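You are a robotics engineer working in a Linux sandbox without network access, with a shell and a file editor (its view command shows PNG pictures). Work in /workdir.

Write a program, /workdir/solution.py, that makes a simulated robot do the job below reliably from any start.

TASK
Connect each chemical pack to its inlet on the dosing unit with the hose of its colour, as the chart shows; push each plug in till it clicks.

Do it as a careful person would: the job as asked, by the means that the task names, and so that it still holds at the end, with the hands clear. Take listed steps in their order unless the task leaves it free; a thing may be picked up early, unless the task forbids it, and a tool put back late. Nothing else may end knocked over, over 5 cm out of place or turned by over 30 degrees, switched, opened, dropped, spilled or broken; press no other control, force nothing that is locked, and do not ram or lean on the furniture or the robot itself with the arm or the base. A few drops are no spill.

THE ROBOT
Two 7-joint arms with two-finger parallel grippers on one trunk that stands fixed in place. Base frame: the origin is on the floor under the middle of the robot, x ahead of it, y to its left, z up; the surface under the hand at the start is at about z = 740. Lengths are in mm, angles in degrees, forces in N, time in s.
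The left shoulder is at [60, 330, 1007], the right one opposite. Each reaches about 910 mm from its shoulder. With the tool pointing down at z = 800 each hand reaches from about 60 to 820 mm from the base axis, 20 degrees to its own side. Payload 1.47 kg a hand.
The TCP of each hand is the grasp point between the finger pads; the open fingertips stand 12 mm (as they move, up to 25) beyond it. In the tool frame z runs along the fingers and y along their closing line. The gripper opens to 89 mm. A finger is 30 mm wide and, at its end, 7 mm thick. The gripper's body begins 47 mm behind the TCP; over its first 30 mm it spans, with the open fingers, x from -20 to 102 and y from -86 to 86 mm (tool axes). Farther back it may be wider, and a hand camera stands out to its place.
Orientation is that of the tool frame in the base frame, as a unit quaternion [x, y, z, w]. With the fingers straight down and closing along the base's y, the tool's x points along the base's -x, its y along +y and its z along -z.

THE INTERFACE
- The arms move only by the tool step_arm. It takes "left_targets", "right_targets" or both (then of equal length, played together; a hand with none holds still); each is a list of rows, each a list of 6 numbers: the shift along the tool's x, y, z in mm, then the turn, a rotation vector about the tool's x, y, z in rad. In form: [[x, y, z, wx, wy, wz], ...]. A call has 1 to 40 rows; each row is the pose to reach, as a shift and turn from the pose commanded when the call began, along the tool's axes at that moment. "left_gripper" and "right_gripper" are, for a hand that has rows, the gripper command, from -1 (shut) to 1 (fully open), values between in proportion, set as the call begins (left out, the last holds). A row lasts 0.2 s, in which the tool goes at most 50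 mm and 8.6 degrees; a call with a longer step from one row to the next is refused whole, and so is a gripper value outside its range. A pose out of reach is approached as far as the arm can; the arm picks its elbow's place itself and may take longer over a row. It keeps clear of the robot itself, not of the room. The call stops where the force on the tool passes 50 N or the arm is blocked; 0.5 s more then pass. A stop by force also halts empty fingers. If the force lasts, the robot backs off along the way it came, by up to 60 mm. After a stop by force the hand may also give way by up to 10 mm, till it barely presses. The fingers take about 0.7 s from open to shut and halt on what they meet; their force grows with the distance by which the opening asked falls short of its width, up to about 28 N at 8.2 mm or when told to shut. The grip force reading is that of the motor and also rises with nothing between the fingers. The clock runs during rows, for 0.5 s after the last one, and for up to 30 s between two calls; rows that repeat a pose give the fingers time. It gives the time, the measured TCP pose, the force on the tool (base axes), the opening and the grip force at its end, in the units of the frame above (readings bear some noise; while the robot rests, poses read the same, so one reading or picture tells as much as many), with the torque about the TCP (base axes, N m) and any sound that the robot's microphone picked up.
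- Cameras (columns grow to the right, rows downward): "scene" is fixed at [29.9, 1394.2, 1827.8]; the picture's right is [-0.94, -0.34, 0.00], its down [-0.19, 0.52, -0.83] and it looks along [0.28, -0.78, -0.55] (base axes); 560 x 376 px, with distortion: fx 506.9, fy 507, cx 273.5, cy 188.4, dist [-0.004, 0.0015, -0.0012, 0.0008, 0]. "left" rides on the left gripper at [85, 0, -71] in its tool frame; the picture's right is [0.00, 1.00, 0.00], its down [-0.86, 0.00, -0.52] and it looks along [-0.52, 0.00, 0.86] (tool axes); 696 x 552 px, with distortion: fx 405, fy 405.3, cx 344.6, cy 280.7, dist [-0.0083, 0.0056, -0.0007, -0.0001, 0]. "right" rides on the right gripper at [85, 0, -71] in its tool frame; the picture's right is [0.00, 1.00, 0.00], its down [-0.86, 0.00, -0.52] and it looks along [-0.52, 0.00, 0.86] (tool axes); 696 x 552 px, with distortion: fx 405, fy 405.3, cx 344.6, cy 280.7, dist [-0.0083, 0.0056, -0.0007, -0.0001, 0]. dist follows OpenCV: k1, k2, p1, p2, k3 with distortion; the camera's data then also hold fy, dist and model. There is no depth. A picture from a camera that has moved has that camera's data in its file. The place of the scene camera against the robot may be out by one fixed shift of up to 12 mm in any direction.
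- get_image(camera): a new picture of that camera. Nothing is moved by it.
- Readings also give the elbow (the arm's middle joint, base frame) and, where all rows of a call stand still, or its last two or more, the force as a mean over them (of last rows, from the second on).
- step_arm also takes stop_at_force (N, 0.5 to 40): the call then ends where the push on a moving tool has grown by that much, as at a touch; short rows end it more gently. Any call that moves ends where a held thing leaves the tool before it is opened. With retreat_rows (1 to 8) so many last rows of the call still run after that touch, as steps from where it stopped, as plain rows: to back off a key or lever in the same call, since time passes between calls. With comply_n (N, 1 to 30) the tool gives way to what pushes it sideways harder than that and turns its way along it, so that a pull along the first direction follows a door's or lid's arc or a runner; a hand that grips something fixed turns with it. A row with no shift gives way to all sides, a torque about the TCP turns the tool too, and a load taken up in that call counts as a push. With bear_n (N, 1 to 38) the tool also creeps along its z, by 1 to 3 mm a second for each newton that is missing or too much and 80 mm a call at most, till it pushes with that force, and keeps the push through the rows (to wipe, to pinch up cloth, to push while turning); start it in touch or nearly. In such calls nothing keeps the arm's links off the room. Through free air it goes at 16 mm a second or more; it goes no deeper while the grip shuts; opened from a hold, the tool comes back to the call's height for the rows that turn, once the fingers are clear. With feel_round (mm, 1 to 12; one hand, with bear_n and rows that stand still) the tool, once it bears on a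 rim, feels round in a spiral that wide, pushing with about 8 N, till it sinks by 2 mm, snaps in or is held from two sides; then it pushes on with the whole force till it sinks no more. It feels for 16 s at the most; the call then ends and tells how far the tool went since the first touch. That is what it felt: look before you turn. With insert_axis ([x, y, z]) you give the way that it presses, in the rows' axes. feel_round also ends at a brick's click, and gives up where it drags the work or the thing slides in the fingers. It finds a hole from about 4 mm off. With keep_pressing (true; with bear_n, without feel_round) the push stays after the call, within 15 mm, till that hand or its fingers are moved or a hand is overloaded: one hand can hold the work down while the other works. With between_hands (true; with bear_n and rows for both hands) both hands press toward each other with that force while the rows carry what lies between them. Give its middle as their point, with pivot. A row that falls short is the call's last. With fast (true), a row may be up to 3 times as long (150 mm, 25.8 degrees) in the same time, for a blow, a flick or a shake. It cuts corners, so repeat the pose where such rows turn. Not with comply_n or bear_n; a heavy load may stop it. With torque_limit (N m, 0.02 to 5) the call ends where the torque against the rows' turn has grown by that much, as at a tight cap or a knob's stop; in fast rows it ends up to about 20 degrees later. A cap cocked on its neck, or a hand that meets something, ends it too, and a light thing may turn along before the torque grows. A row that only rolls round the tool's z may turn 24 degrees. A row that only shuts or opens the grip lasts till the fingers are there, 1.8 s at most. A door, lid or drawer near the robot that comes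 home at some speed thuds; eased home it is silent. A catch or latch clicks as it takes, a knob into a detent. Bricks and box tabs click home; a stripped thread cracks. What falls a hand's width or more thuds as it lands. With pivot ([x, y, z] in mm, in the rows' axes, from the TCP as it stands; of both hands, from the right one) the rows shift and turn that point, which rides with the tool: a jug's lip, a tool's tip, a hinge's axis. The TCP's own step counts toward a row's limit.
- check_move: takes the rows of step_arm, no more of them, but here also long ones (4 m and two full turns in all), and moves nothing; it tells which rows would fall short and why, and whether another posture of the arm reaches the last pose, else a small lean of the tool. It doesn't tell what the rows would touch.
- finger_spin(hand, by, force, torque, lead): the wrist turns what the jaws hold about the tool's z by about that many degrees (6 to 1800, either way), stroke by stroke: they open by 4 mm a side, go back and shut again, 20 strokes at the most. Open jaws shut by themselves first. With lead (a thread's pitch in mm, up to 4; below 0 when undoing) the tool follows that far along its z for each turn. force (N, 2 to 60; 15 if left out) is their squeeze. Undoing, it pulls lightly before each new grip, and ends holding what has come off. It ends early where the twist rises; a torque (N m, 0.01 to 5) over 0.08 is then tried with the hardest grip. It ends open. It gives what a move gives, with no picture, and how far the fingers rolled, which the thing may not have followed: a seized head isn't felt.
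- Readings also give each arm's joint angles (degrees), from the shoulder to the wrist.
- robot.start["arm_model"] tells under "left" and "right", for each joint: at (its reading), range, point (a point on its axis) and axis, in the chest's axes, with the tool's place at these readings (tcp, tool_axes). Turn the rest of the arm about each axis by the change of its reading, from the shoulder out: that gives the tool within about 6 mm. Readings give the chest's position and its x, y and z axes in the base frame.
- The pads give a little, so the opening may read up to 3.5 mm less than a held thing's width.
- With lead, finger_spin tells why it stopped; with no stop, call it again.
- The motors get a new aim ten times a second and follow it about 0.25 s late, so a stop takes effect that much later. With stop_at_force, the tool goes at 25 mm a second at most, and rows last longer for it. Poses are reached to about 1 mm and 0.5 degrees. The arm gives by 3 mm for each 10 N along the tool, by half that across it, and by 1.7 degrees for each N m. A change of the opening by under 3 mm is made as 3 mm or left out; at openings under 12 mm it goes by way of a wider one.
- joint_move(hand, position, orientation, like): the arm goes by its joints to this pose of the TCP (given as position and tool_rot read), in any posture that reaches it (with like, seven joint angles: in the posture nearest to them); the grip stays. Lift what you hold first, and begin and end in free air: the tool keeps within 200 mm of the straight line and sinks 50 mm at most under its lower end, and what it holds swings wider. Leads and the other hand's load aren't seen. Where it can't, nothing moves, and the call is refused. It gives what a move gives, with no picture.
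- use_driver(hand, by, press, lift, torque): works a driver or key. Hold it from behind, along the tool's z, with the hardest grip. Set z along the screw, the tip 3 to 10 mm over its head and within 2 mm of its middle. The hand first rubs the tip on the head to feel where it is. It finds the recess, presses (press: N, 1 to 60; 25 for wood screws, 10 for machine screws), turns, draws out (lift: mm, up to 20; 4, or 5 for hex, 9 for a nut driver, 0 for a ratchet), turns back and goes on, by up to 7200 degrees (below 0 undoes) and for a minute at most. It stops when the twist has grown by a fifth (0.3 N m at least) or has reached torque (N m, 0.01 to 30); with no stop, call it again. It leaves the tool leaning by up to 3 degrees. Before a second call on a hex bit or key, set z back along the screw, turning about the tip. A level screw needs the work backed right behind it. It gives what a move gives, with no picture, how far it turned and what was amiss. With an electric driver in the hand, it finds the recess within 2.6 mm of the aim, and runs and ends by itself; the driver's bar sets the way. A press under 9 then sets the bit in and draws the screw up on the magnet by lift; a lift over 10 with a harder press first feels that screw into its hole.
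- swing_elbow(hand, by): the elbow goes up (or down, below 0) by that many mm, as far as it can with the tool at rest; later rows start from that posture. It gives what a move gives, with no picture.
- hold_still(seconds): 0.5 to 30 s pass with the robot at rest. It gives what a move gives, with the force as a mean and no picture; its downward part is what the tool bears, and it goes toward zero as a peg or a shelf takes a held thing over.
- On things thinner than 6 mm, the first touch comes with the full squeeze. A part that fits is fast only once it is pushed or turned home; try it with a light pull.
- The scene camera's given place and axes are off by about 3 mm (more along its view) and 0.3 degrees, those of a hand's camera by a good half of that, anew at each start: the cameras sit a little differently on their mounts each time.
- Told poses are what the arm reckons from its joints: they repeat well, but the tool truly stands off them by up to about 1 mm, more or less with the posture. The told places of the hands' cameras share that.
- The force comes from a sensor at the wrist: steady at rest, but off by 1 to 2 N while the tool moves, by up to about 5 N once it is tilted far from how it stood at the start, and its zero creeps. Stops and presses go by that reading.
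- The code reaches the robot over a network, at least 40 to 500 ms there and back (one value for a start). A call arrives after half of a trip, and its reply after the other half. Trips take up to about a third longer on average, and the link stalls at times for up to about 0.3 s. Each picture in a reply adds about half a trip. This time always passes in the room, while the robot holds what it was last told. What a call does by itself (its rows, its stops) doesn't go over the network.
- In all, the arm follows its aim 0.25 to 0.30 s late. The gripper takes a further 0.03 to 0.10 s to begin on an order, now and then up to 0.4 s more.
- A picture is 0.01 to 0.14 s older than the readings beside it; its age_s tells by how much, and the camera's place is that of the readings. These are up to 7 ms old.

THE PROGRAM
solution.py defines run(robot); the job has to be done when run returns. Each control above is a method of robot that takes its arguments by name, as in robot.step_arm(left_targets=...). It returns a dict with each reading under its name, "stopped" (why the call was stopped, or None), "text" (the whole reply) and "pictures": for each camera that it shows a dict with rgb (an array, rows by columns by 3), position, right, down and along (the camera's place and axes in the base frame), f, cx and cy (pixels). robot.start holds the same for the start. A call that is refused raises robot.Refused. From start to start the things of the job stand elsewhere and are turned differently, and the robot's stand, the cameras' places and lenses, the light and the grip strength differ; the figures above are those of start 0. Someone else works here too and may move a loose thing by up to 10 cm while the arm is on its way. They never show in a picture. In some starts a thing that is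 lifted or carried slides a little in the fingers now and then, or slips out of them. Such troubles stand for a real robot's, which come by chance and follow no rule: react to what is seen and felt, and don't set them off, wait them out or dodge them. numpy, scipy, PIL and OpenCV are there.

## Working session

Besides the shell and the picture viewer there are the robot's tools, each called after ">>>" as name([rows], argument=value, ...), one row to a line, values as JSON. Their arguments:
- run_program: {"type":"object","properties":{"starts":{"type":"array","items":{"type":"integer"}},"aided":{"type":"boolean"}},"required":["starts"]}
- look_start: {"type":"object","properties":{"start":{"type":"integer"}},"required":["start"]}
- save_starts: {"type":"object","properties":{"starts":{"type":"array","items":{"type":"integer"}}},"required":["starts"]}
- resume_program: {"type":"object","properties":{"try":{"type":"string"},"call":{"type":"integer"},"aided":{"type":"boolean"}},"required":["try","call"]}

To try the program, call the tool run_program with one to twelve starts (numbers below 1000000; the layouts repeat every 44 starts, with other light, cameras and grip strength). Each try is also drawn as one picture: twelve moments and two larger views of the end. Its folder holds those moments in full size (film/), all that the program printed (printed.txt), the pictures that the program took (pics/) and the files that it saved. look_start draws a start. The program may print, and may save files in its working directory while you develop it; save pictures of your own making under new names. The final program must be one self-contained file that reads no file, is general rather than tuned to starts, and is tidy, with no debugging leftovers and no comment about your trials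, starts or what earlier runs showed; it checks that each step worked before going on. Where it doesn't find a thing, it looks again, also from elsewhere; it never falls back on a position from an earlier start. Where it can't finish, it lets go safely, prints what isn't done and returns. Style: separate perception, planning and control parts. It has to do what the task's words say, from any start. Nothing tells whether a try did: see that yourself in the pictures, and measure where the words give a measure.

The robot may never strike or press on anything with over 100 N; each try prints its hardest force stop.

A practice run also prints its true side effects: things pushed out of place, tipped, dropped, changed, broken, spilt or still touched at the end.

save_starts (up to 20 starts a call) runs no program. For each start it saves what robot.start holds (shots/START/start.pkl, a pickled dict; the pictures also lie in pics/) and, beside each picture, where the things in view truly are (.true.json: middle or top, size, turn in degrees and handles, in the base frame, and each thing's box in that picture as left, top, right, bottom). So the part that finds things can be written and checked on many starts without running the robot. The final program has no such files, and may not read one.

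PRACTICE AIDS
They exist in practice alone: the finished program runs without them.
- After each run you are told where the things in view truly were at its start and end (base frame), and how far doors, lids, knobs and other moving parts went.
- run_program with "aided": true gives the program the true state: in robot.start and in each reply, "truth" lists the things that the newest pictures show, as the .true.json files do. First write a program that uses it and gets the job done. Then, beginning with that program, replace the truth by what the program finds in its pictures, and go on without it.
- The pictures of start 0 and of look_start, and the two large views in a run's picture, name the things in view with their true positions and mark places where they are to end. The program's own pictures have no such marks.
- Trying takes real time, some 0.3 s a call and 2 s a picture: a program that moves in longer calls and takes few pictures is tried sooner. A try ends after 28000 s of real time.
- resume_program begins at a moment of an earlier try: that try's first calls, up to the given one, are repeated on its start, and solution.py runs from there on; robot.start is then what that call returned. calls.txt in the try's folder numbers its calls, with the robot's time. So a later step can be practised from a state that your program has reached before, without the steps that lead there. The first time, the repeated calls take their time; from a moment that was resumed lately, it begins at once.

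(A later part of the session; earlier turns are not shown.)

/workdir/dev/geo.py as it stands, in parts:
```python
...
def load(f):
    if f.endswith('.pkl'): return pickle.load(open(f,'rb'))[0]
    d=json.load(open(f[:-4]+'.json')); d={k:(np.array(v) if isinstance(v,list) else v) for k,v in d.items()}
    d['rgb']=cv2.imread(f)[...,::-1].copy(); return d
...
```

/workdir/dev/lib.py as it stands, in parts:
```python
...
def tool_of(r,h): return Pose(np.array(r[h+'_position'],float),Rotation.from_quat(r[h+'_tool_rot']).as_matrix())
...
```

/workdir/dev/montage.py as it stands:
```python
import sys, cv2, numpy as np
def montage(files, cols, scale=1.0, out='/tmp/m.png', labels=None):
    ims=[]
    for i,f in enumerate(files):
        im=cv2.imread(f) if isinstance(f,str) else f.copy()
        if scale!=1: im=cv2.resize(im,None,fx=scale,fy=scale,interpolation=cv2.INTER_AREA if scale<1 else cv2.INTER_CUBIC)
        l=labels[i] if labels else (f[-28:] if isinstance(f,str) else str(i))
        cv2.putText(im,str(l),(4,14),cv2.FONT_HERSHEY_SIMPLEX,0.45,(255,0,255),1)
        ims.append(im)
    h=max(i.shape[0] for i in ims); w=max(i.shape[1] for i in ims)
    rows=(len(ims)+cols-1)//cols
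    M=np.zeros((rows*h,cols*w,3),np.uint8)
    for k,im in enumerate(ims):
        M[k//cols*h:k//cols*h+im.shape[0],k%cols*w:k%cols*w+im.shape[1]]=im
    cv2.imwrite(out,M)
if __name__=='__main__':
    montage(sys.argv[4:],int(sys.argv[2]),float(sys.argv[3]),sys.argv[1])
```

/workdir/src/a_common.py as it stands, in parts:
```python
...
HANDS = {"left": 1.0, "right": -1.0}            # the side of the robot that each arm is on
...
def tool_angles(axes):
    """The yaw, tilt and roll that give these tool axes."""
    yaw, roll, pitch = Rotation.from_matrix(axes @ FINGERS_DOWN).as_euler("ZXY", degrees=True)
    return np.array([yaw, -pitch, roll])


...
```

```bash
cd /workdir && cat dev/debug.py dev/lib.py dev/ed.py dev/hl.sh dev/show.sh dev/seq.py dev/t10.py dev/t4.py; ls; ls runs 2>/dev/null | tail -20
```

```text
# ---- development hooks (not in the final program)
import pickle as _pk, time as _time, traceback as _tb, os as _os
MOST_STEPS = 20
_LOG = open("log.txt", "w"); _T0 = _time.time(); _STATE = {"n": 0}
def _fmt(v):
    if isinstance(v, Pose): return "P(%s|%s)" % (" ".join("%.1f" % x for x in v.p), " ".join("%.1f" % x for x in (tool_angles(v.R) if v.R[2, 2] < 0 else Rotation.from_matrix(v.R).as_euler("ZYX", degrees=True))))
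    if isinstance(v, Plug): return "Plug(%s %s q%.2f)" % (v.colour, _fmt(v.pose), v.quality)
    if isinstance(v, Grasp): return "Grasp(%s %s %s %s c%.1f b%.0f)" % (v.kind, v.end.socket.colour, v.hand, _fmt(v.tool), v.cost, v.beyond)
    if isinstance(v, Hold): return "Hold(%s %s %s)" % (v.hand, _fmt(v.socket), _fmt(v.held))
    if isinstance(v, End): return "%s" % v.socket.colour[0]
    if isinstance(v, Socket): return "%s-%s@%s:%s" % (v.colour, v.kind, _fmt(v.pose.p), v.state)
    if isinstance(v, Scene): return "Scene(%s)" % " ".join("%s:%.0f,%.0f/%.0f" % (p.colour[0], p.pose.p[0], p.pose.p[1], heading(p.pose.R[:, 0])) for p in v.plugs)
    if isinstance(v, np.ndarray): return "[" + " ".join("%.1f" % x for x in v.ravel()[:8]) + "]"
    if isinstance(v, float): return "%.2f" % v
    if isinstance(v, (list, tuple)): return "(" + ", ".join(_fmt(x) for x in v[:9]) + ")"
    if isinstance(v, dict): return "{" + ", ".join("%s:%s" % (k, _fmt(x)) for k, x in v.items()) + "}"
    if isinstance(v, (Job, Arms, Shot, Station, Planner)): return ""
    return str(v)
def _log(*a):
    _LOG.write("#%d %s\n" % (_STATE["n"], " ".join(_fmt(x) for x in a))); _LOG.flush()
def _wrap(owner, name, args=True, result=True):
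    f = owner[name] if isinstance(owner, dict) else getattr(owner, name)
    def g(*a, **k):
        if args: _log(">", name, [x for x in a if not isinstance(x, (Job, Arms, Scene, Shot, Station, Planner))])
        r = f(*a, **k)
        if result: _log("<", name, r)
        return r
    if isinstance(owner, dict): owner[name] = g
    else: setattr(owner, name, g)
for _n in ("look_over", "inspect_plug", "inspect_hose", "check_socket", "find_packs"): _wrap(Job, _n, args=False)
_wrap(Planner, "next_grasps", args=False)
_cg = costs_of_going_first
def costs_of_going_first(layout):
    r = _cg(layout); _log("order", " ".join("%s%.0f" % (e[0].socket.colour[0], c) for e, c in zip(layout.hoses, r))); return r
_ti = Tangle.__init__
def _ti2(self, *a):
    _ti(self, *a); _log("tangle", " ".join("%s/%s@%.0f" % (c.top[0], c.under[0], c.y) for c in self.crossings))
Tangle.__init__ = _ti2
_rl = Job.relocate
_pl = Planner.place
def _pl2(self, end, grasp=None):
    r = _pl(self, end, grasp)
    _log("   . place", end.socket.colour, end.socket.kind, grasp and grasp.kind, grasp and self.price(grasp), r and (r.pose, float(r.cost), float(r.lift), r.unties)); return r
Planner.place = _pl2
_ps = plug_standoff
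def plug_standoff(shot, colour, seat):
    r = _ps(shot, colour, seat); _log("standoff", shot.tag, colour, r); return r
for _n in ("connect", "connect_alone", "press_again", "check_all", "unwind", "enter", "press_home", "withdraw", "bring_back", "make_safe"): _wrap(Job, _n, result=False)
_wrap(Arms, "descend", args=False); _wrap(Arms, "feel_round", result=False)
for _n in ("read_chart", "camera_error"): _wrap(globals(), _n, args=False)
_push = Job.push
def _push2(self, hold, depth, most):
    r = _push(self, hold, depth, most); _log("< push", hold.socket.state, "depth", self.depth(hold), "F", self.arms.force(hold.hand) - hold.free); return r
Job.push = _push2
_fit = fit_plug
def fit_plug(shots, colour, guess, spread, **k):
    r = _fit(shots, colour, guess, spread, **k)
    if spread is not ROUGHLY_FLAT:
        _log("fit", "table", [s.tag for s in shots], r, "delta", guess.inverse() @ r.pose)
    return r
_hp = held_plug
def held_plug(shot, colour, guess):
    r = _hp(shot, colour, guess); _log("held", shot.tag, colour, None if r is None else guess.inverse() @ r); return r
_fs = find_socket
def find_socket(shot, face, radius, search):
    r = _fs(shot, face, radius, search)
    if search > 8: _log("hole", shot.tag, None if r is None else r - face.p)
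    return r
_init = Shot.__init__
def _shot_init(self, picture, error=None):
    _init(self, picture, error); self.tag = picture.get("tag", -1)
Shot.__init__ = _shot_init
_tinit = Trouble.__init__
def _trouble(self, *a):
    _tinit(self, *a); _log("TROUBLE", *a)
Trouble.__init__ = _trouble
Moved.__init__ = lambda self: _log("MOVED")
_call = Arms.call
def _traced(self, control, **a):
    r = _call(self, control, **a); _STATE["n"] += 1
    if control == "get_image":
        p = r["pictures"][a["camera"]]; p["tag"] = _STATE["n"]
        cv2.imwrite("p%03d.png" % _STATE["n"], p["rgb"][..., ::-1])
    else:
        for h in HANDS:
            if h + "_targets" in a or a.get("hand") == h:
                _log("   .", h[0], len(a.get(h + "_targets", [])), self.pose(h), "F", self.force(h), "o%.1f" % self.opening(h), "J", " ".join("%.0f" % j for j in self.joints(h)), "t%.0f/%.0f" % (r["t"], _time.time() - _T0), r["stopped"] or "", r.get("heard") or "")
        if r.get("heard") and r["heard"] != "snap": _log("HEARD", r["heard"])
    with open("replies.pkl", "ab") as f:
        _pk.dump((control, a, {k: ({c: {q: w for q, w in p.items() if q != "rgb"} for c, p in v.items()} if k == "pictures" else v) for k, v in r.items()}), f)
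    return r
Arms.call = _traced
def _dump(job):
    P = lambda p: None if p is None else (p.p.tolist(), p.R.tolist())
    return dict(frame=P(job.station.frame), sockets=[(s.colour, s.kind, P(s.pose), s.state) for s in job.station.sockets],
                errors={h: P(e) for h, e in job.arms.camera_errors.items()}, postures={h: j.tolist() for h, j in job.postures.items()})
_next = Job.next_step
def _next2(self, again):
    open("states.txt", "a").write("%d %r\n" % (_STATE["n"], _dump(self)))
    return _next(self, again)
Job.next_step = _next2
_survey = Job.survey
def _survey2(self):
    d = globals().get("RESUME")
    if not d: return _survey(self)
    P = lambda p: Pose(np.array(p[0]), np.array(p[1]))
    self.station = Station(P(d["frame"]), [Socket(c, k, P(p), st) for c, k, p, st in d["sockets"]]); self.planner = Planner(self.station)
    self.arms.camera_errors = {h: P(e) for h, e in d["errors"].items()}; self.postures = {h: np.array(j) for h, j in d["postures"].items()}
Job.survey = _survey2
_run = run
def run(robot):
    _pk.dump(robot.start, open("start.pkl", "wb"))
    try: _run(robot)
    except Exception:
        _log(_tb.format_exc()); print(_tb.format_exc()[-700:])
    _log("END"); print("calls", _STATE["n"], "real %.0f s" % (_time.time() - _T0))
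import sys, glob, pickle, json, time
sys.path.insert(0,'/workdir/dev')
for _f in sorted(glob.glob('/workdir/src/*.py')): exec(compile(open(_f).read(),_f,'exec'))
from montage import montage
S12=[0,1,2,5,6,7,9,15,20,21,26,28]
def tool_of(r,h): return Pose(np.array(r[h+'_position'],float),Rotation.from_quat(r[h+'_tool_rot']).as_matrix())
def ld(s,n): return pickle.load(open(f'/workdir/runs/008_start{s}/{n}.pkl','rb'))
def calib(s):
    out={}
    for h in HANDS:
        ps=[ld(s,f'{n}_{h[0]}') for n in('w','n0','n1','o')]
        out[h]=camera_error([Shot(p[0]) for p in ps],tool_of(ps[0][1],h))
    return out
def draw_fit(shot,plug,half=None,out=280,show='rgb'):
    c=shot.project(plug.pose.p); size=shot.pixel_size(plug.pose.p); half=half or 34/size; k=out/(2*half)
    M=np.array([[k,0,-k*(c[0]-half)],[0,k,-k*(c[1]-half)]])
    src=shot.rgb[...,::-1] if show=='rgb' else cv2.cvtColor((shot.colours[plug.colour]*255).astype(np.uint8),cv2.COLOR_GRAY2BGR)
    im=cv2.warpAffine(np.ascontiguousarray(src),M,(out,out),flags=cv2.INTER_CUBIC)
    if show=='rgb': im=np.clip(255*(im/255.)**0.75,0,255).astype(np.uint8)
    pts,_=plug_outline(shot,plug.pose)
    extra=[[x,y,0] for x,y in((29,3.75),(29,-3.75),(-23,3.6),(-23,-3.6))]
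    for uv in shot.project(plug.pose.apply(np.vstack([pts,extra]))): cv2.circle(im,tuple(np.round((M@np.r_[uv,1])*4).astype(int).tolist()),4,(255,0,255),-1,shift=2)
    return im
class Run:
    def __init__(s,name):
        s.d='/workdir/runs/'+name; s.R=[None]
        with open(s.d+'/replies.pkl','rb') as f:
            while True:
                try: s.R.append(pickle.load(f))
                except EOFError: break
        s.start=pickle.load(open(s.d+'/start.pkl','rb'))
        s.err={}
        for h in HANDS:
            ns=[n for n in range(1,7) if s.R[n][0]=='get_image' and s.R[n][1]['camera']==h]
            s.err[h]=camera_error([Shot(s.start['pictures'][h])]+[Shot(s.pic(n)) for n in ns],tool_of(s.start,h))
    def hand(s,n): return s.R[n][1]['camera']
    def pic(s,n):
        p=dict(s.R[n][2]['pictures'][s.hand(n)]); p['rgb']=cv2.imread(s.d+'/p%03d.png'%n)[...,::-1].copy(); return p
    def shot(s,n): return Shot(s.pic(n),s.err[s.hand(n)])
    def tool(s,n,h=None):
        h=h or s.hand(n)
        while h+'_position' not in s.R[n][2]: n-=1
        return tool_of(s.R[n][2],h)
    def lines(s,key): return [l for l in open(s.d+'/log.txt') if key in l]
NOMINAL=plugging_tool(Pose(np.zeros(3),np.eye(3))).inverse()
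def restore(name,k):
    lines=open(f'/workdir/runs/{name}/states.txt').read().splitlines(); n,d=lines[k].split(' ',1); d=eval(d)
    P=lambda p: Pose(np.array(p[0]),np.array(p[1]))
    return int(n),Station(P(d['frame']),[Socket(c,kk,P(p),st) for c,kk,p,st in d['sockets']])
def scene_at(r,name,n):
    """the look_over that ended with picture n"""
    ks=[k for k,l in enumerate(open(f'/workdir/runs/{name}/states.txt')) if int(l.split()[0])<n]
    _,st=restore(name,ks[-1]); job=Job.__new__(Job); job.station=st
    shots=[r.shot(n-1),r.shot(n)]; plugs=[]
    for plug in distinct([p for sh in shots for p in job.loose_plugs(sh,sh.camera.p)]):
        if sum(p.colour==plug.colour for p in plugs)<len(st.free_sockets(plug.colour)): plugs.append(plug)
    return st,Scene(plugs,shots)
def top_view(st,scene,k=1.0):
    xs,ys=np.arange(10,-340,-1/k),np.arange(640,-640,-1/k)
    pts=st.frame.apply(grid(xs,ys,[HOSE_R])); out=[]
    for sh in scene.shots:
        uv=sh.project(pts).astype(np.float32); out.append(cv2.remap(np.ascontiguousarray(sh.rgb[...,::-1]),uv[...,0],uv[...,1],cv2.INTER_LINEAR))
    im=np.where((ys>0)[None,:,None],out[0],out[-1]).copy()
    px=lambda p:(int((640-st.frame.local(p)[1])*k),int((10-st.frame.local(p)[0])*k))
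    return im,px
import re
def sub(path, old, new, count=1):
    s=open(path).read()
    assert s.count(old)>=1, (path, old[:60])
    open(path,'w').write(s.replace(old,new,count))
def between(path, start, end, new):
    s=open(path).read()
    i=s.index(start); j=s.index(end,i) if end else len(s)
    open(path,'w').write(s[:i]+new+s[j:])
B,C,E='src/b_perception.py','src/c_planning.py','src/e_job.py'

# ---- perception
#!/bin/bash
# hl.sh run [from to]: terse log
awk -v a=${2:-0} -v b=${3:-99999} '{n=substr($1,2)+0; if(n>=a&&n<=b) print}' /workdir/runs/$1/log.txt | grep -v '  \. \|fit table\|descend 0.00\|hoses_in_order\|> enter\|> press_home\|> connect\|camera_error\|find_packs\|read_chart\|< inspect_plug\|fit socket' | sed 's/Grasp//g; s/\.[0-9]\([ |)]\)/\1/g' | cut -c1-${4:-170}
#!/bin/bash
# show.sh run from to
awk -v a=$2 -v b=$3 '{n=substr($1,2)+0; if(n>=a&&n<=b) print}' /workdir/runs/$1/log.txt | sed 's/stopped in row/STOP/; s/ ([a-z]* hand): the force on the tool changed by as much as was asked.*comm[^;]*//; s/ J [-0-9 ]* t/ t/' | cut -c1-${4:-150}
exec(open('/workdir/dev/lib.py').read())
import re
name=sys.argv[1]; a=int(sys.argv[2]) if len(sys.argv)>2 else 0; cnt=int(sys.argv[3]) if len(sys.argv)>3 else 10
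r=Run(name); _,st=restore(name,0); ims=[]
L=open(r.d+'/log.txt').read().splitlines()
for l in [l for l in L if '< look_over' in l][a:a+cnt]:
    n=int(l.split()[0][1:]); sc=Scene([],[r.shot(n-1),r.shot(n)]); im,px=top_view(st,sc)
    g=[x for x in L if x.startswith('#%d < next_grasps'%n)]
    txt=''
    for m in re.finditer(r'Grasp\((\w+) (\w+) (\w+) P\(([-\d.]+) ([-\d.]+)',g[0] if g else ''):
        cv2.circle(im,px(np.array([float(m[4]),float(m[5]),750.])),22,(255,0,255),3); txt=m[1]+' '+m[2]
    o=[x.split('order')[1] for x in L if x.startswith('#%d order'%n)]
    cv2.putText(im,'%d %s %s'%(n,txt,o[0] if o else ''),(5,340),0,1.0,(255,255,255),2)
    ims.append(cv2.resize(im,None,fx=.55,fy=.55,interpolation=cv2.INTER_AREA))
if len(ims)%2: ims.append(ims[0]*0)
cv2.imwrite('/workdir/dev/m.png',np.vstack([np.hstack(ims[i:i+2]) for i in range(0,len(ims),2)]))
import re,glob,sys,numpy as np
rows=[]
for f in sorted(sum((glob.glob('/workdir/runs/%s_*/log.txt'%a) for a in sys.argv[1:]),[])):
    cur={}; act=None
    for l in open(f):
        m=re.search(r'> (enter|press_home) \(Hold\((\w)\w+ (\S+)@',l)
        if m:
            act=m[2]
            if m[1]=='enter': cur[act]=dict(name=m[3],tr=[])
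            continue
        m=re.match(r'#\d+    \. (\w) \d+ P\((\S+) (\S+) (\S+)\|(\S+) (\S+) (\S+)\) F \[(\S+) (\S+) (\S+)\] o(\S+)',l)
        if m and m[1]==act and act in cur:
            c=cur[act]; v=[float(x) for x in m.groups()[1:]]
            if v[-1]>20 or 'snap' in l or v[6]<-30:
                ok='snap' in l; tr=np.array(c['tr']+([] if ok else [v])); 
                if len(tr)>1: rows.append((ok,f.split('/')[3],c['name'],tr[-1,2]-tr[0,2],tr[-1,1]-tr[0,1],tr[-1,6],tr[-1,7],tr[-1,8],tr[-1,0]-tr[0,0]-3,tr[0,0]))
                del cur[act]
            else: c['tr'].append(v)
ok=np.array([r[3:] for r in rows if r[0]])
print(len(ok),'ok: dz,dy,Fx,Fy,Fz,depth'); print(np.round(np.percentile(ok[:,:6],[0,5,25,50,75,95,100],axis=0),1))
for r in rows:
    if not r[0] or r[5]<-24: print(r[0],r[1],r[2],np.round(r[3:],1))
for n in sorted({r[2] for r in rows}): print(n,np.round(np.mean([r[3:9] for r in rows if r[2]==n],axis=0),1))
exec(open('/workdir/dev/t7.py').read().split("if __name__=='__main__':\n    ims")[0])
ims=[]
for arg in sys.argv[1:]:
    if ':' in arg:
        name,k=arg.split(':'); r=Run(name); n=int(r.lines('< look_over')[int(k)].split()[0][1:]); st,sc=scene_at(r,name,n)
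    else: st,sc=start_station(int(arg))
    pl=Planner(st); t=time.time(); gs=pl.next_grasps(sc); t1=time.time()-t
    sc.tangle=pl.layout.tangle; im,px=draw_tangle(st,sc); txt=''
    for ends in pl.layout.hoses:
        for e in ends:
            g=pl.grasp_for(e)
            if pl.layout.knots(e): g=pl.moving_grasp(e)
            if g is None: txt+=' NONE'+e.socket.colour; continue
            if g.kind!='plug':
                p=pl.place(e,g); cv2.circle(im,px(g.thing.p),12,(0,0,0),2)
                txt+=' %s%s:%s%.0f+%.0f%s'%(e.socket.colour[0],st.hand_for(e.socket)[0].upper(),g.kind[0],pl.price(g),p.cost if p else 999,'U' if p and p.unties else '')
                if p:
                    cv2.arrowedLine(im,px((e.plug.pose if e.plug else g.thing).p),px(p.pose.p),(255,0,255),2); cv2.line(im,px(p.pose.apply([-25,0,0])),px(p.pose.apply([25,0,0])),(0,0,0),2)
                    if e is gs[0].end and e.socket.colour in sc.tangle.courses:
                        c=sc.tangle.courses[e.socket.colour]; b=np.c_[c.xs,c.ys,np.full(len(c.xs),9.)][::int(st.side(e.socket))][::12]
                        q=st.frame.inverse()@p.pose
                        a=moved_hose(b,level(st.frame.inverse()@g.thing),g.beyond,q.p[None],heading(q.R[:,0]))[0]
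                        for v in st.frame.apply(a): cv2.circle(im,px(v),2,(255,255,255),-1); cv2.circle(im,px(v),3,(0,0,0),1)
    for g in gs: cv2.circle(im,px(g.thing.p),20,(0,0,255),2)
    print(arg,txt,[(g.kind,g.end.socket.colour,g.hand) for g in gs],'%.1f s'%t1)
    cv2.putText(im,arg,(110,290),0,.8,(255,0,255),2)
    ims.append(cv2.resize(im[:300,100:1180],None,fx=.68,fy=.68,interpolation=cv2.INTER_AREA))
if len(ims)%2: ims.append(ims[0]*0)
cv2.imwrite('/workdir/dev/m.png',np.vstack([np.hstack(ims[i:i+2]) for i in range(0,len(ims),2)]))
__pycache__
build.sh
dev
pics
runs
shots
solution.py
src
start0
010_start6
010_start9
011_start1
011_start15
011_start2
011_start21
011_start28
011_start5
011_start6
011_start9
012_start1
012_start10
012_start12
012_start13
012_start17
012_start21
012_start23
012_start28
012_start29
012_start5
```

```bash
cd /workdir && sed -n 296,384p src/c_planning.py
```

```text
    """The ways to pinch a hose; the stretches lead towards the end, each with the length from it to the plug's middle."""
    grasps, opening = [], 2 * HOSE_R + 12.0
    for stretch, beyond in sorted(stretches, key=lambda s: s[1]):
        if beyond < 45.0 or station.back(stretch.p) > TABLE_DEPTH + 8.0 or len(grasps) > 40:
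            continue
        for flip, roll in itertools.product((0.0, 180.0), (0, 7, -7)):
            tool, _ = pinching_tool(stretch.turned(flip), opening, roll, 0.4)
            if is_clear(station, scene, tool, opening) and not any(finger_clutter(station, scene, tool, opening, end.socket.colour, 2 * HOSE_R)):
                cost = 12.0 + beyond / 30.0 + abs(roll) / 4.0
                grasps += [Grasp("drag", hand, end, stretch, tool, opening, cost, beyond) for hand in HANDS]
    for grasp in grasps:
        grasp.cost += grasp.strain_to(end.rest)
    return grasps


def leading(stretch, direction):
    """The stretch, turned about if it leads against the direction."""
    return stretch if stretch.R[:, 0] @ direction > 0 else stretch.turned(180.0)


# --------------------------------------------------------------------------- where plugs are laid

def laid_out(station, socket, mate_plug=None):
    """Where a plug lies when its hose runs along the table from its other end."""
    side = station.side(socket)
    y = station.y(mate_plug) + side * 0.93 * PLUGS_APART if mate_plug else station.y(station.mate(socket)) + side * 0.78 * PLUGS_APART
    y = np.clip(y, 90.0 - TABLE_HALF_WIDTH, TABLE_HALF_WIDTH - 90.0)
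    return station.frame @ Pose(np.array([-130.0, y, BARREL_R]), axis_frame(side * 85.0))


def easy_yaw(hand, pose):
    """The heading nearest to that of a pose at which this hand takes a plug with ease."""
    return HANDS[hand] * np.clip(HANDS[hand] * wrist_yaw(hand, heading(pose.R[:, 0])), 15.0, 120.0)


def loose_ends(station, scene, colour):
    """The ends of a hose that are not plugged yet, left to right."""
    sockets = station.free_sockets(colour)
    plugs = sorted((p for p in scene.plugs if p.colour == colour), key=station.y, reverse=True)
    if len(plugs) < len(sockets):
        plugs = plugs + [None, None] if not plugs or plugs[0].pose.R[1, 0] > 0 else [None] + plugs
    ends = []
    for socket, plug in zip(sockets, plugs):
        mate = next((p for p in plugs if p is not None and p is not plug), None)
        if plug is None or mate is not None and abs(station.y(plug) - station.y(mate)) < HANDS_APART:
            rest = laid_out(station, socket, mate)
        else:
            rest = Pose(np.r_[plug.pose.p[:2], TABLE + BARREL_R], axis_frame(easy_yaw(station.hand_for(socket), plug.pose)))
        ends.append(End(socket, plug, rest))
    return ends


class Layout:
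    """The table as it was seen from above: the loose ends, how the hoses cross, and the room between them."""

    def __init__(self, station, scene):
        self.station, self.scene = station, scene
        self.tangle = Tangle(scene, station.frame, [c for c in COLOURS if len(station.free_sockets(c)) == 2])
        self.hoses = [ends for colour in COLOURS if (ends := loose_ends(station, scene, colour))]
        table = station.frame.apply(grid(np.arange(-TABLE_DEPTH, 0.0, 2.0), np.arange(-TABLE_HALF_WIDTH, TABLE_HALF_WIDTH, 2.0), [0.0]))
        self.distances = {}
        for colour in COLOURS:
            taken = scene.strength(station.on_hose(colour, table), colour) > 0.45
            self.distances[colour] = 2.0 * ndimage.distance_transform_edt(~taken) if taken.any() else np.full(taken.shape, 99.0)

    def room(self, points, colours):
        """How far points of the station's frame are, seen from above, from the hoses of these colours."""
        size = np.array([TABLE_HALF_WIDTH, TABLE_DEPTH / 2])
        cells = np.clip((points[..., 1::-1] + [TABLE_HALF_WIDTH, TABLE_DEPTH]) / 2.0, 0.0, size - 1.0)
        return np.min([np.full(cells.shape[:-1], 99.0)] + [sample(self.distances[colour], cells) for colour in colours], axis=0)

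    def crowding(self, colour, middles, along):
        """How much the other hoses would hinder taking a plug at each of these places."""
        room = self.room(middles[:, None] + np.outer([-18.0, 0.0, 18.0], along), set(COLOURS) - {colour}).min(1)
        return (np.maximum(34.0 - room, 0.0) / 4.0) ** 2

    def hangs(self, end):
        """Whether an end is out of sight because its hose runs over the table's edge."""
        distances = self.distances[end.socket.colour]
        return end.plug is None and min(distances[0].min(), distances[:, [0, -1]].min()) < 6.0

    def knots(self, end):
        """The hoses that an end has to be lifted over, as its hose lies both on and under them."""
        colour, outermost = end.socket.colour, {}
        for crossing in self.tangle.met(colour, self.station.side(end.socket)):
            outermost.setdefault(crossing.under if crossing.top == colour else crossing.top, crossing)
        return {other for other, crossing in outermost.items() if crossing.top == colour and other in self.tangle.above(colour)}

    def is_in_the_way(self, end):
```

```bash
cd /workdir && dev/hl.sh 012_start17 | head -120
```

```text
#24 < look_over Scene(r:272,246/102 y:381,305/89 g:433,280/94 y:280,-264/-102 b:240,-121/-108 g:476,-298/-86 r:363,-323/-92 b:366,442/90)
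#24 tangle y/r@-32 r/b@64
#24 < next_grasps ((shift blue right P(240 -120 767|-107 0 0) c0 b0))
#32 < descend 4.60
#32 TROUBLE the fingers came down on something
#32 > make_safe ()
#38 < look_over Scene(r:271,246/102 g:433,280/94 y:279,-264/-101 g:476,-298/-86 y:381,304/89 b:238,-120/-109 r:362,-323/-91 b:366,442/90)
#38 tangle y/r@-32 r/b@64
#38 < next_grasps ((shift blue right P(235 -119 769|-108 0 10) c1 b0))
#56 < look_over Scene(r:274,247/110 g:433,280/94 y:280,-264/-101 g:477,-298/-86 y:381,304/89 b:278,-73/-106 b:383,495/81 r:363,-323/-89)
#56 tangle y/r@-27 r/b@78
#56 < next_grasps ((shift green right P(466 -298 771|-85 0 25) c3 b0))
#67 < descend 0.85
#70 > unwind (right)
#74 < look_over Scene(r:274,247/110 g:433,277/95 y:280,-264/-101 g:427,-301/-87 y:381,304/89 b:279,-74/-106 r:363,-323/-89 b:383,495/82)
#74 tangle y/r@-27 r/b@79
#74 order r114 y23 g46 b123
#74 < next_grasps ((plug yellow left P(380 291 770|88 26 0) c0 b0), (plug yellow right P(282 -251 770|-101 26 0) c0 b0))
#95 held 95 yellow P(-0 0 -0|-0 0 -0)
#95 hole 95 [-0 0 -0.3]
#97 held 97 yellow P(0 0 0|0 1 0)
#97 hole 97 [-0 0 1.6]
#101 < push empty depth 7.49 F [-3 0 -0.8]
#108 < push empty depth 7.27 F [-11 -2 1.7]
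#114 < push clicked depth 15.25 F [-10 0 -0.4]
#124 < push clicked depth 12.71 F [-14 -1 0.7]
#134 < look_over Scene(g:433,277/96 g:427,-300/-88 b:278,-73/-105 r:363,-323/-88 b:383,495/82 r:300,252/99)
#134 tangle r/b@78
#134 order r10 g22 b114
#134 < next_grasps ((plug green left P(434 264 770|95 25 0) c0 b0), (plug green right P(426 -287 770|-88 26 0) c0 b0))
#155 held 155 green P(-0 0 -0|-0 0 0)
#155 hole 155 [0 -0 0.2]
#157 held 157 green P(0 -0 0|0 0 -0)
#157 hole 157 [0 -0 -0.1]
#163 < push empty depth 7.13 F [-10 1 1.5]
#166 < push empty depth 7.14 F [-3 1 0.1]
#169 < push clicked depth 12.46 F [-10 -0 -0.1]
#181 < push clicked depth 14.69 F [-12 -0 -0.2]
#191 < look_over Scene(r:294,247/84 b:381,482/83 r:363,-324/-86)
#191 tangle r/b@73
#191 < next_grasps ((drag blue right P(225 -41 765|-117 -0 0) c14 b60))
#195 < inspect_hose (drag blue right P(233 -18 765|-112 -0 0) c15 b84)
#205 > unwind (right)
#209 < look_over Scene(r:292,250/95 b:271,-120/-91 b:368,448/74 r:364,-324/-84)
#209 tangle r/b@162
#209 order r6 b109
#209 < next_grasps ((drag red left P(302 53 765|94 -0 0) c18 b197))
#212 < inspect_hose (drag red left P(308 54 767|94 -0 7) c20 b197)
#225 < look_over Scene(r:274,282/97 b:271,-120/-91 r:356,-292/-76 b:368,449/74)
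#225 tangle r/b@78
#225 order r5 b107
#225 < next_grasps ((plug red left P(275 268 770|97 26 0) c0 b0), (plug red right P(353 -279 770|-75 26 0) c0 b0))
#246 held 246 red P(0 -0 0|0 -1 0)
#246 hole 246 [-0 0 -0.0]
#248 held 248 red P(0 -0 0|-0 1 -0)
#248 hole 248 [-0 0 1.6]
#254 < push empty depth 7.71 F [-6 -0 0.9]
#261 < push empty depth 7.70 F [-11 -1 2.3]
#268 < push clicked depth 15.29 F [-12 -0 0.0]
#277 < push clicked depth 12.90 F [-13 -0 0.5]
#287 < look_over Scene(b:271,-120/-93 b:368,449/74)
#287 tangle 
#287 order b0
#287 < next_grasps ((plug blue left P(364 436 770|73 25 0) c0 b0), (plug blue right P(271 -107 770|-93 25 0) c0 b0))
#308 held 308 blue P(-0 0 -0|-0 0 0)
#308 hole 308 [-0 0 0.2]
#310 held 310 blue P(0 0 0|-0 1 -0)
#310 hole 310 [0 -0 -0.1]
#316 < push empty depth 7.21 F [-6 2 0.1]
#324 < push empty depth 7.67 F [-13 0 2.4]
#331 < push clicked depth 13.25 F [-12 2 0.7]
#342 < push entered depth 8.97 F [-31 0 6.6]
#348 > press_again (blue-pack@[510 -305 790.1]:entered)
#352 standoff 352 blue 7.00
#352 < check_socket 7.00
#365 < push entered depth 10.75 F [-30 -1 2.1]
#371 > press_again (blue-pack@[510 -305 790.1]:entered)
#373 standoff 373 blue 5.75
#373 < check_socket 5.75
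#387 < push entered depth 13.04 F [-31 -2 3.5]
#393 > press_again (blue-pack@[510 -305 790.1]:entered)
#395 standoff 395 blue 5.75
#395 < check_socket 5.75
#408 < push entered depth 11.85 F [-30 -2 2.9]
#415 > unwind (left)
#416 > unwind (right)
#420 < look_over Scene()
#420 tangle 
#420 order 
#420 < next_grasps ()
#423 < look_over Scene()
#423 tangle 
#423 order 
#423 < next_grasps ()
#426 < look_over Scene()
#426 tangle 
#426 order 
#426 < next_grasps ()
#429 < look_over Scene()
#429 tangle 
#429 order 
#429 < next_grasps ()
#429 > make_safe ()
#429 END
```

```bash
cd /workdir && dev/show.sh 012_start17 308 392 140
```

```text
#308 held 308 blue P(-0.1 0.0 -0.4|-0.0 0.5 0.0)
#308 hole 308 [-0.0 0.0 0.2]
#309    . r 1 P(410.1 -304.6 802.3|0.3 26.0 -0.2) F [-0.2 -0.2 0.2] o17.6 t564/1055  
#310 held 310 blue P(0.2 0.0 0.6|-0.0 1.0 -0.0)
#310 hole 310 [0.0 -0.4 -0.1]
#310 > enter (Hold(left blue-inlet@[509.7 -80.1 788.9]:empty P(-1.5 0.0 24.7|-0.0 -26.3 0.0)))
#311    . l 3 P(465.9 -80.5 810.5|0.1 26.2 0.1) F [-1.2 -0.4 0.3] o17.6 t568/1066  
#312    . l 7 P(471.3 -80.2 810.8|0.2 26.2 0.1) F [-1.7 -0.2 0.2] o17.6 t570/1071 STOP 7
#313    . l 2 P(471.6 -80.0 810.6|-0.2 26.5 -0.3) F [-5.1 2.1 1.3] o17.6 t571/1073  
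#314    . l 2 P(472.4 -80.2 810.6|0.1 26.2 -0.0) F [-7.2 3.1 2.6] o17.6 t572/1075  
#315    . l 2 P(473.7 -80.2 810.8|-0.1 26.1 0.0) F [-8.1 1.7 1.2] o17.6 t573/1077  
#316    . l 2 P(476.7 -80.1 810.9|-0.1 26.1 0.0) F [-7.4 1.8 0.4] o17.6 t574/1079  
#316 < push empty depth 7.21 F [-6.2 2.2 0.1]
#316 > enter (Hold(right blue-pack@[510.0 -305.1 790.1]:empty P(-1.8 0.0 24.6|-0.0 -26.9 0.0)))
#317    . r 3 P(466.3 -304.6 812.1|0.3 26.8 -0.3) F [-0.4 -0.3 -0.2] o17.6 t577/1087  
#318    . r 7 P(470.2 -304.2 811.2|0.4 27.1 -0.3) F [-0.6 -0.2 0.9] o17.6 t578/1091 STOP 5
#319    . r 2 P(470.9 -304.3 811.2|-0.1 26.9 0.1) F [-3.9 0.1 2.5] o17.6 t580/1094  
#320    . r 2 P(471.8 -304.4 811.3|0.0 26.7 0.1) F [-7.0 0.4 3.7] o17.6 t580/1096  
#321    . r 2 P(474.0 -304.3 811.0|-0.1 26.3 0.1) F [-3.2 -0.2 -2.9] o17.6 t582/1098  
#322    . r 2 P(475.5 -304.6 810.4|0.2 26.8 -0.1) F [-7.9 -0.7 1.8] o17.6 t583/1099  
#323    . r 2 P(475.8 -304.9 810.0|0.4 26.6 -0.1) F [-14.0 0.3 4.5] o17.6 t584/1102  
#324    . r 2 P(477.1 -304.6 809.2|-0.1 26.5 -0.2) F [-14.3 -0.2 2.2] o17.6 t585/1104  
#324 < push empty depth 7.67 F [-13.9 0.1 2.4]
#324 > press_home (Hold(left blue-inlet@[509.7 -80.1 788.9]:entered P(-1.5 0.0 24.7|-0.0 -26.3 0.0)))
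#325    . l 2 P(476.7 -80.1 811.0|-0.1 26.0 0.1) F [-4.4 1.3 0.8] o17.6 t586/1106  
#326    . l 2 P(476.8 -80.2 811.0|-0.1 25.9 0.1) F [-7.8 2.1 1.9] o17.6 t587/1108  
#327    . l 2 P(477.2 -80.4 810.8|0.2 26.1 -0.1) F [-10.6 2.6 2.8] o17.6 t588/1110  
#328    . l 2 P(477.7 -80.5 810.9|0.1 26.1 0.1) F [-13.3 3.7 2.6] o17.6 t589/1112  
#329    . l 2 P(478.3 -80.1 811.0|0.0 26.0 0.1) F [-15.4 3.6 3.2] o17.6 t590/1114  
#330    . l 2 P(478.8 -80.0 811.1|-0.1 25.8 0.1) F [-17.6 3.4 2.7] o17.6 t591/1116  
#331    . l 2 P(482.7 -80.0 810.7|0.0 26.2 -0.4) F [-13.6 2.5 1.0] o17.6 t592/1118  snap
#331 < push clicked depth 13.25 F [-12.4 2.9 0.7]
#332    . l 2 P(482.7 -79.9 810.7|0.0 26.2 -0.5) F [-10.4 -0.2 -2.0] o17.6 t593/1120  
#333    . l 2 P(482.7 -79.7 810.7|-0.2 26.4 -0.7) F [-6.1 -2.6 -3.6] o17.6 t594/1122  
#334    . l 2 P(482.6 -79.8 810.6|0.0 26.5 -0.5) F [-5.3 -1.5 -2.3] o17.6 t595/1124  
#335    . l 2 P(482.6 -79.8 810.6|-0.0 26.6 -0.6) F [-5.4 -2.0 -2.4] o17.6 t596/1126  
#336    . l 3 P(482.3 -79.8 810.8|-0.2 26.5 -0.7) F [-1.1 -0.4 0.1] o27.7 t598/1130  
#337    . l 5 P(459.9 -78.1 865.2|0.3 27.2 -0.3) F [-0.8 -0.8 0.0] o27.7 t601/1134  
#337 > press_home (Hold(right blue-pack@[510.0 -305.1 790.1]:entered P(-1.8 0.0 24.6|-0.0 -26.9 0.0)))
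#338    . r 2 P(477.3 -304.7 809.3|0.1 26.2 -0.0) F [-18.9 0.0 3.6] o17.6 t602/1135  
#339    . r 2 P(477.4 -304.9 809.1|0.2 26.4 0.2) F [-23.8 0.4 6.1] o17.6 t603/1138  
#340    . r 2 P(477.5 -305.0 808.7|0.3 26.6 0.2) F [-27.4 0.3 5.8] o17.6 t604/1140  
#341    . r 2 P(477.8 -304.8 808.6|-0.1 26.3 -0.2) F [-28.3 0.5 4.0] o17.6 t605/1142  
#342    . r 2 P(478.4 -304.8 808.3|0.1 26.5 -0.2) F [-32.3 -0.1 6.4] o17.6 t606/1144  
#342 < push entered depth 8.97 F [-31.9 0.2 6.6]
#343    . r 2 P(479.1 -304.8 813.1|0.1 27.2 -0.2) F [-11.0 0.6 -9.0] o17.6 t607/1146  
#344    . r 2 P(478.9 -304.7 813.2|-0.1 27.7 -0.2) F [-11.2 -0.5 -3.3] o17.6 t608/1149  
#345    . r 2 P(478.9 -304.6 813.2|-0.2 27.7 -0.3) F [-5.0 -1.0 -9.0] o17.6 t609/1150  
#346    . r 2 P(478.7 -304.6 812.9|-0.4 28.2 -0.0) F [-10.7 -1.4 1.2] o17.6 t610/1152  
#347    . r 3 P(478.7 -304.6 812.9|-0.4 28.2 -0.0) F [-0.5 -0.3 0.1] o27.7 t612/1154  
#348    . r 5 P(478.8 -304.9 818.0|0.1 28.9 -0.0) F [-0.9 0.0 0.6] o27.7 t613/1155  
#348 > press_again (blue-pack@[510.0 -305.1 790.1]:entered)
#349    . l 5 P(460.0 -77.6 1030.7|0.4 27.2 -0.3) F [-1.0 -0.6 -0.6] o27.7 t615/1156  
#350    . l 15 P(330.7 420.8 1099.2|39.7 0.0 -0.3) F [-0.2 0.0 -0.2] o27.7 t618/1159  
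#351    . r 2 P(467.3 -304.6 881.2|-0.3 26.3 0.3) F [-0.3 -0.3 0.3] o27.7 t621/1162  
#352 standoff 352 blue 7.00
#352 < check_socket 7.00
#353    . r 1 P(447.6 -304.2 865.3|0.2 26.1 0.1) F [-0.5 -0.2 0.2] o27.7 t622/1164  
#354    . r 11 P(470.8 -305.4 818.5|-0.0 26.1 0.0) F [-0.6 -0.4 0.1] o27.7 t625/1166  
#355    . r 6 P(474.3 -305.2 811.6|0.1 26.1 -0.1) F [-0.5 0.0 0.3] o27.7 t627/1168  
#355 < descend 0.00
#356    . r 3 P(474.3 -305.2 811.6|0.1 26.0 -0.1) F [-0.6 -0.1 0.2] o17.6 t628/1170  
#356 > press_home (Hold(right blue-pack@[510.0 -305.1 790.1]:entered P(-3.8 0.0 25.7|-0.0 -26.0 0.0)))
#357    . r 2 P(474.3 -305.2 811.6|0.1 26.0 -0.1) F [-6.2 -0.4 3.9] o17.6 t629/1172  
#358    . r 2 P(474.4 -305.0 811.3|-0.0 25.7 -0.1) F [-10.7 -1.9 4.6] o17.6 t630/1174  
#359    . r 2 P(474.5 -305.1 810.3|-0.2 25.4 0.2) F [-16.9 -2.3 6.7] o17.6 t631/1176  
#360    . r 2 P(474.7 -305.0 810.1|0.2 25.3 0.1) F [-20.0 -2.3 4.9] o17.6 t632/1178  
#361    . r 2 P(474.8 -304.9 809.7|0.2 25.5 0.3) F [-24.1 -2.6 7.3] o17.6 t633/1180  
#362    . r 2 P(475.3 -304.8 809.6|0.2 25.5 -0.1) F [-26.3 -2.2 4.3] o17.6 t634/1182  
#363    . r 2 P(476.3 -305.2 809.6|0.1 25.8 0.1) F [-27.8 -2.0 2.6] o17.6 t636/1184  
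#364    . r 2 P(477.4 -305.1 809.4|0.1 25.7 0.1) F [-29.6 -1.9 3.8] o17.6 t637/1186  
#365    . r 2 P(478.3 -304.9 809.3|0.2 25.5 -0.2) F [-31.0 -1.6 2.4] o17.6 t638/1188  
#365 < push entered depth 10.75 F [-30.5 -1.6 2.1]
#366    . r 2 P(479.9 -305.2 812.7|0.2 26.2 -0.1) F [-14.0 -0.5 -5.7] o17.6 t639/1190  
#367    . r 2 P(479.9 -305.4 813.1|0.4 26.5 -0.1) F [-10.5 0.9 -5.5] o17.6 t640/1192  
#368    . r 2 P(479.8 -305.4 813.2|0.3 26.7 -0.1) F [-6.4 1.2 -7.1] o17.6 t641/1194  
#369    . r 2 P(479.8 -305.4 813.0|0.3 26.9 -0.1) F [-8.8 0.7 -1.8] o17.6 t642/1195  
#370    . r 3 P(479.5 -305.3 813.0|0.2 27.0 -0.1) F [-0.6 -0.1 0.0] o27.7 t644/1198  
#371    . r 6 P(455.5 -306.5 869.0|-0.2 27.8 -0.3) F [-0.8 0.2 0.1] o27.7 t646/1200  
#371 > press_again (blue-pack@[510.0 -305.1 790.1]:entered)
#372    . r 1 P(468.6 -305.1 881.8|0.4 26.1 0.0) F [-0.3 0.0 0.1] o27.7 t646/1200  
#373 standoff 373 blue 5.75
#373 < check_socket 5.75
#374    . r 1 P(448.9 -305.7 865.0|0.4 26.1 0.0) F [-0.3 -0.3 0.3] o27.7 t648/1202  
#375    . r 11 P(472.1 -305.8 819.0|-0.0 26.1 -0.1) F [-0.5 -0.4 0.1] o27.7 t650/1205  
#376    . r 6 P(476.1 -304.8 811.8|-0.0 26.1 -0.1) F [-0.7 -0.1 -0.1] o27.7 t652/1206  
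#376 < descend 0.00
#377    . r 3 P(476.3 -304.7 811.9|-0.1 25.7 0.0) F [0.0 0.2 -0.1] o17.6 t654/1208  
#377 > press_home (Hold(right blue-pack@[510.0 -305.1 790.1]:entered P(-3.8 0.0 25.7|-0.0 -26.0 0.0)))
#378    . r 2 P(476.1 -304.7 811.5|-0.0 26.1 -0.1) F [-6.0 0.3 4.3] o17.6 t655/1210  
#379    . r 2 P(476.3 -305.1 811.4|0.3 25.5 0.4) F [-9.9 -0.9 5.3] o17.6 t656/1211  
#380    . r 2 P(476.4 -305.1 810.9|0.2 25.7 0.1) F [-14.3 -1.5 6.4] o17.6 t657/1213  
#381    . r 2 P(476.4 -304.9 810.7|0.2 25.8 -0.2) F [-18.0 -1.4 6.5] o17.6 t658/1215  
#382    . r 2 P(476.7 -304.9 810.7|0.1 25.5 -0.1) F [-21.5 -1.4 8.1] o17.6 t659/1216  
#383    . r 2 P(476.9 -304.9 810.4|-0.0 25.5 -0.1) F [-25.8 -2.6 8.1] o17.6 t660/1218  
#384    . r 2 P(477.5 -304.8 810.2|-0.0 25.4 0.0) F [-27.8 -2.3 5.7] o17.6 t661/1219  
#385    . r 2 P(478.5 -304.7 809.8|-0.0 25.5 -0.1) F [-29.5 -2.2 4.2] o17.6 t662/1220  
#386    . r 2 P(480.1 -304.9 809.7|-0.0 25.9 0.0) F [-26.9 -1.0 0.2] o17.6 t663/1222  
#387    . r 2 P(480.5 -304.9 809.7|0.0 25.8 0.1) F [-32.0 -2.6 3.4] o17.6 t664/1223  
#387 < push entered depth 13.04 F [-31.3 -2.5 3.5]
#388    . r 2 P(481.3 -305.5 812.6|0.2 26.2 0.3) F [-15.2 0.9 -7.0] o17.6 t665/1226  
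#389    . r 2 P(481.2 -305.5 813.1|0.2 26.5 0.3) F [-10.7 1.1 -8.2] o17.6 t666/1228  
#390    . r 2 P(481.2 -305.5 813.0|0.2 26.7 0.3) F [-10.0 0.3 -5.5] o17.6 t667/1229  
#391    . r 2 P(481.1 -305.5 812.8|0.2 26.9 0.2) F [-8.8 0.3 -4.7] o17.6 t668/1231  
#392    . r 3 P(480.8 -305.5 812.7|0.2 26.9 0.2) F [-0.3 -0.1 0.0] o27.7 t670/1234  
```

```bash
cd /workdir && cat > dev/t12.py <<'E'
exec(open('/workdir/dev/lib.py').read())
import collections
rows=collections.defaultdict(list)
for d in sorted(glob.glob('/workdir/runs/01[12]_*')):
    R=[]
    with open(d+'/replies.pkl','rb') as f:
        while True:
            try: R.append(pickle.load(f))
            except EOFError: break
    last={}
    for c,a,r in R:
        if c!='step_arm' : 
            continue
        for h in HANDS:
            if h+'_position' not in r: continue
            p=tool_of(r,h); F=np.array(r[h+'_wrist_force'])
            t=a.get(h+'_targets')
            if t and len(t)==2 and np.allclose(t[0],t[1]) and 'bear_n' not in a and h in last and not r['stopped'] and 16<r[h+'_opening']<19 and abs(tool_angles(p.R)[0])<3 and last[h][1][0]<-3 and F[0]<-3:
                cmd=last[h][0].R@np.array(t[0][:3]); act=p.p-last[h][0].p; dF=F-last[h][1]
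                y=abs(p.p[1]); key=(int(round((p.p[0]+35-10)/50)*50+10), 0 if y<130 else 1 if y<260 else 2)
                rows[key].append(np.r_[cmd-act,dF])
            last[h]=(p,F)
for k in sorted(rows):
    A=np.array(rows[k]); C=np.linalg.lstsq(-A[:,3:],A[:,:3],rcond=None)[0].T
    print(k,len(A),np.round(C[[0,2]][:,[0,2]].ravel(),2),'yy %.2f'%C[1,1],'res',np.round((A[:,:3]+A[:,3:]@C.T).std(0),2))
E
python3 dev/t12.py; python3 - <<'E'
import pickle
s=pickle.load(open('/workdir/runs/012_start17/start.pkl','rb'))
print(s['arm_model']['left'])
E
```

```text
(510, 0) 532 [0.64 0.32 0.15 0.37] yy 0.04 res [0.45 0.26 0.34]
(510, 1) 280 [0.64 0.36 0.19 0.39] yy 0.01 res [0.44 0.21 0.37]
(510, 2) 411 [0.57 0.35 0.24 0.35] yy 0.03 res [0.56 0.2  0.62]
(560, 0) 169 [0.65 0.38 0.17 0.44] yy 0.05 res [0.44 0.28 0.29]
(560, 1) 120 [0.61 0.33 0.23 0.47] yy 0.04 res [0.46 0.2  0.36]
(560, 2) 79 [0.56 0.27 0.22 0.42] yy 0.01 res [0.43 0.19 0.33]
(610, 0) 31 [0.65 0.4  0.2  0.52] yy 0.02 res [0.4  0.3  0.23]
(610, 1) 15 [0.62 0.34 0.17 0.42] yy 0.00 res [0.31 0.14 0.27]
(610, 2) 16 [0.55 0.25 0.14 0.33] yy -0.02 res [0.34 0.19 0.32]
{'at': [71.51, -27.91, -28.06, 100.96, -13.13, 103.76, -136.9], 'range': [[-175.0, 175.0], [-116.0, 118.0], [-175.0, 175.0], [-3.0, 181.0], [-175.0, 175.0], [-95.0, 178.0], [-175.0, 175.0]], 'point': [[60.0, 330.0, 0.0], [60.0, 330.0, 0.0], [16.5, 460.1, 258.9], [52.9, 429.1, 280.6], [294.7, 226.7, 435.3], [294.7, 226.7, 435.3], [350.1, 174.8, 338.2]], 'axis': [[0.0, 0.0, -1.0], [0.9484, 0.3171, 0.0], [0.1484, -0.4439, -0.8837], [0.7051, 0.6741, -0.2201], [-0.709, 0.6641, -0.2375], [0.6835, 0.7299, 0.0006], [-0.0002, -0.0007, 1.0]], 'slides': [False, False, False, False, False, False, False], 'tcp': [350.2, 174.9, 188.4], 'tool_axes': [[-1.0, 0.0004,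 -0.0002], [0.0004, 1.0, 0.0007], [0.0002, 0.0007, -1.0]]}
```

```bash
cd /workdir && dev/hl.sh 012_start28 0 9999 200 | grep -v 'held\|hole\|push\|tangle' | tail -60; python3 dev/seq.py 012_start28 4 10
```

```text
#260 > press_again (blue-pack@[510 -305 789.9]:entered)
#262 standoff 262 blue 5.75
#262 < check_socket 5.75
#282 > press_again (blue-pack@[510 -305 789.9]:entered)
#284 standoff 284 blue 6.00
#284 < check_socket 6.00
#304 > unwind (left)
#305 > unwind (right)
#309 < look_over Scene(r:418,59/89 y:420,422/81 r:488,-510/-91 y:335,-149/-106)
#309 order r4 y4
#309 < next_grasps ((plug red left P(417 46 770|88 25 0) c0 b0), (plug red right P(487 -497 770|-91 26 0) c0 b0))
#371 > unwind (right)
#375 < look_over Scene(y:335,-150/-105 y:420,422/81)
#375 order y0
#375 < next_grasps ((plug yellow left P(418 410 770|81 25 0) c0 b0), (plug yellow right P(338 -137 770|-104 25 0) c0 b0))
#392 TROUBLE a move through the air was stopped
#392 > make_safe ()
#392 > bring_back ()
#393 TROUBLE a move through the air was stopped
#396 TROUBLE the left arm fell short
#403 HEARD thud
#405 < look_over Scene(y:291,-94/-80 y:239,482/98)
#405 < next_grasps ((shift yellow left P(238 482 767|98 -0 0) c0 b0))
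#422 < look_over Scene(y:291,-92/-83 y:281,484/96)
#422 order y0
#422 < next_grasps ((shift yellow right P(292 -101 767|-82 -0 0) c2 b0))
#434 < descend 0.55
#440 < look_over Scene(y:315,-133/-73 y:296,440/84)
#440 order y0
#440 < next_grasps ((plug yellow left P(294 427 770|83 25 0) c0 b0), (plug yellow right P(310 -120 770|-73 26 0) c0 b0))
#457 TROUBLE a move through the air was stopped
#457 > make_safe ()
#457 > bring_back ()
#458 TROUBLE a move through the air was stopped
#459 TROUBLE the left arm fell short
#466 HEARD thud
#468 < look_over Scene(y:290,-91/-79 y:307,481/76)
#468 order y0
#468 < next_grasps ((shift yellow right P(287 -100 769|-79 -0 10) c3 b0))
#486 < look_over Scene(y:311,-132/-78 y:294,443/86)
#486 order y0
#486 < next_grasps ((plug yellow left P(293 430 770|85 25 0) c0 b0), (plug yellow right P(308 -120 770|-78 25 0) c0 b0))
#503 TROUBLE a move through the air was stopped
#503 > make_safe ()
#503 > bring_back ()
#504 HEARD pop
#510 < descend 0.37
#516 < look_over Scene(y:303,-117/-79 y:299,457/83)
#516 order y0
#516 < next_grasps ((plug yellow left P(297 444 770|83 25 0) c0 b0), (plug yellow right P(300 -105 770|-78 25 0) c0 b0))
#568 > unwind (right)
#572 < look_over Scene()
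#572 order 
#572 < next_grasps ()
#572 > unwind (left)
#576 < look_over Scene()
#576 order 
#576 < next_grasps ()
#576 > make_safe ()
#576 END
```

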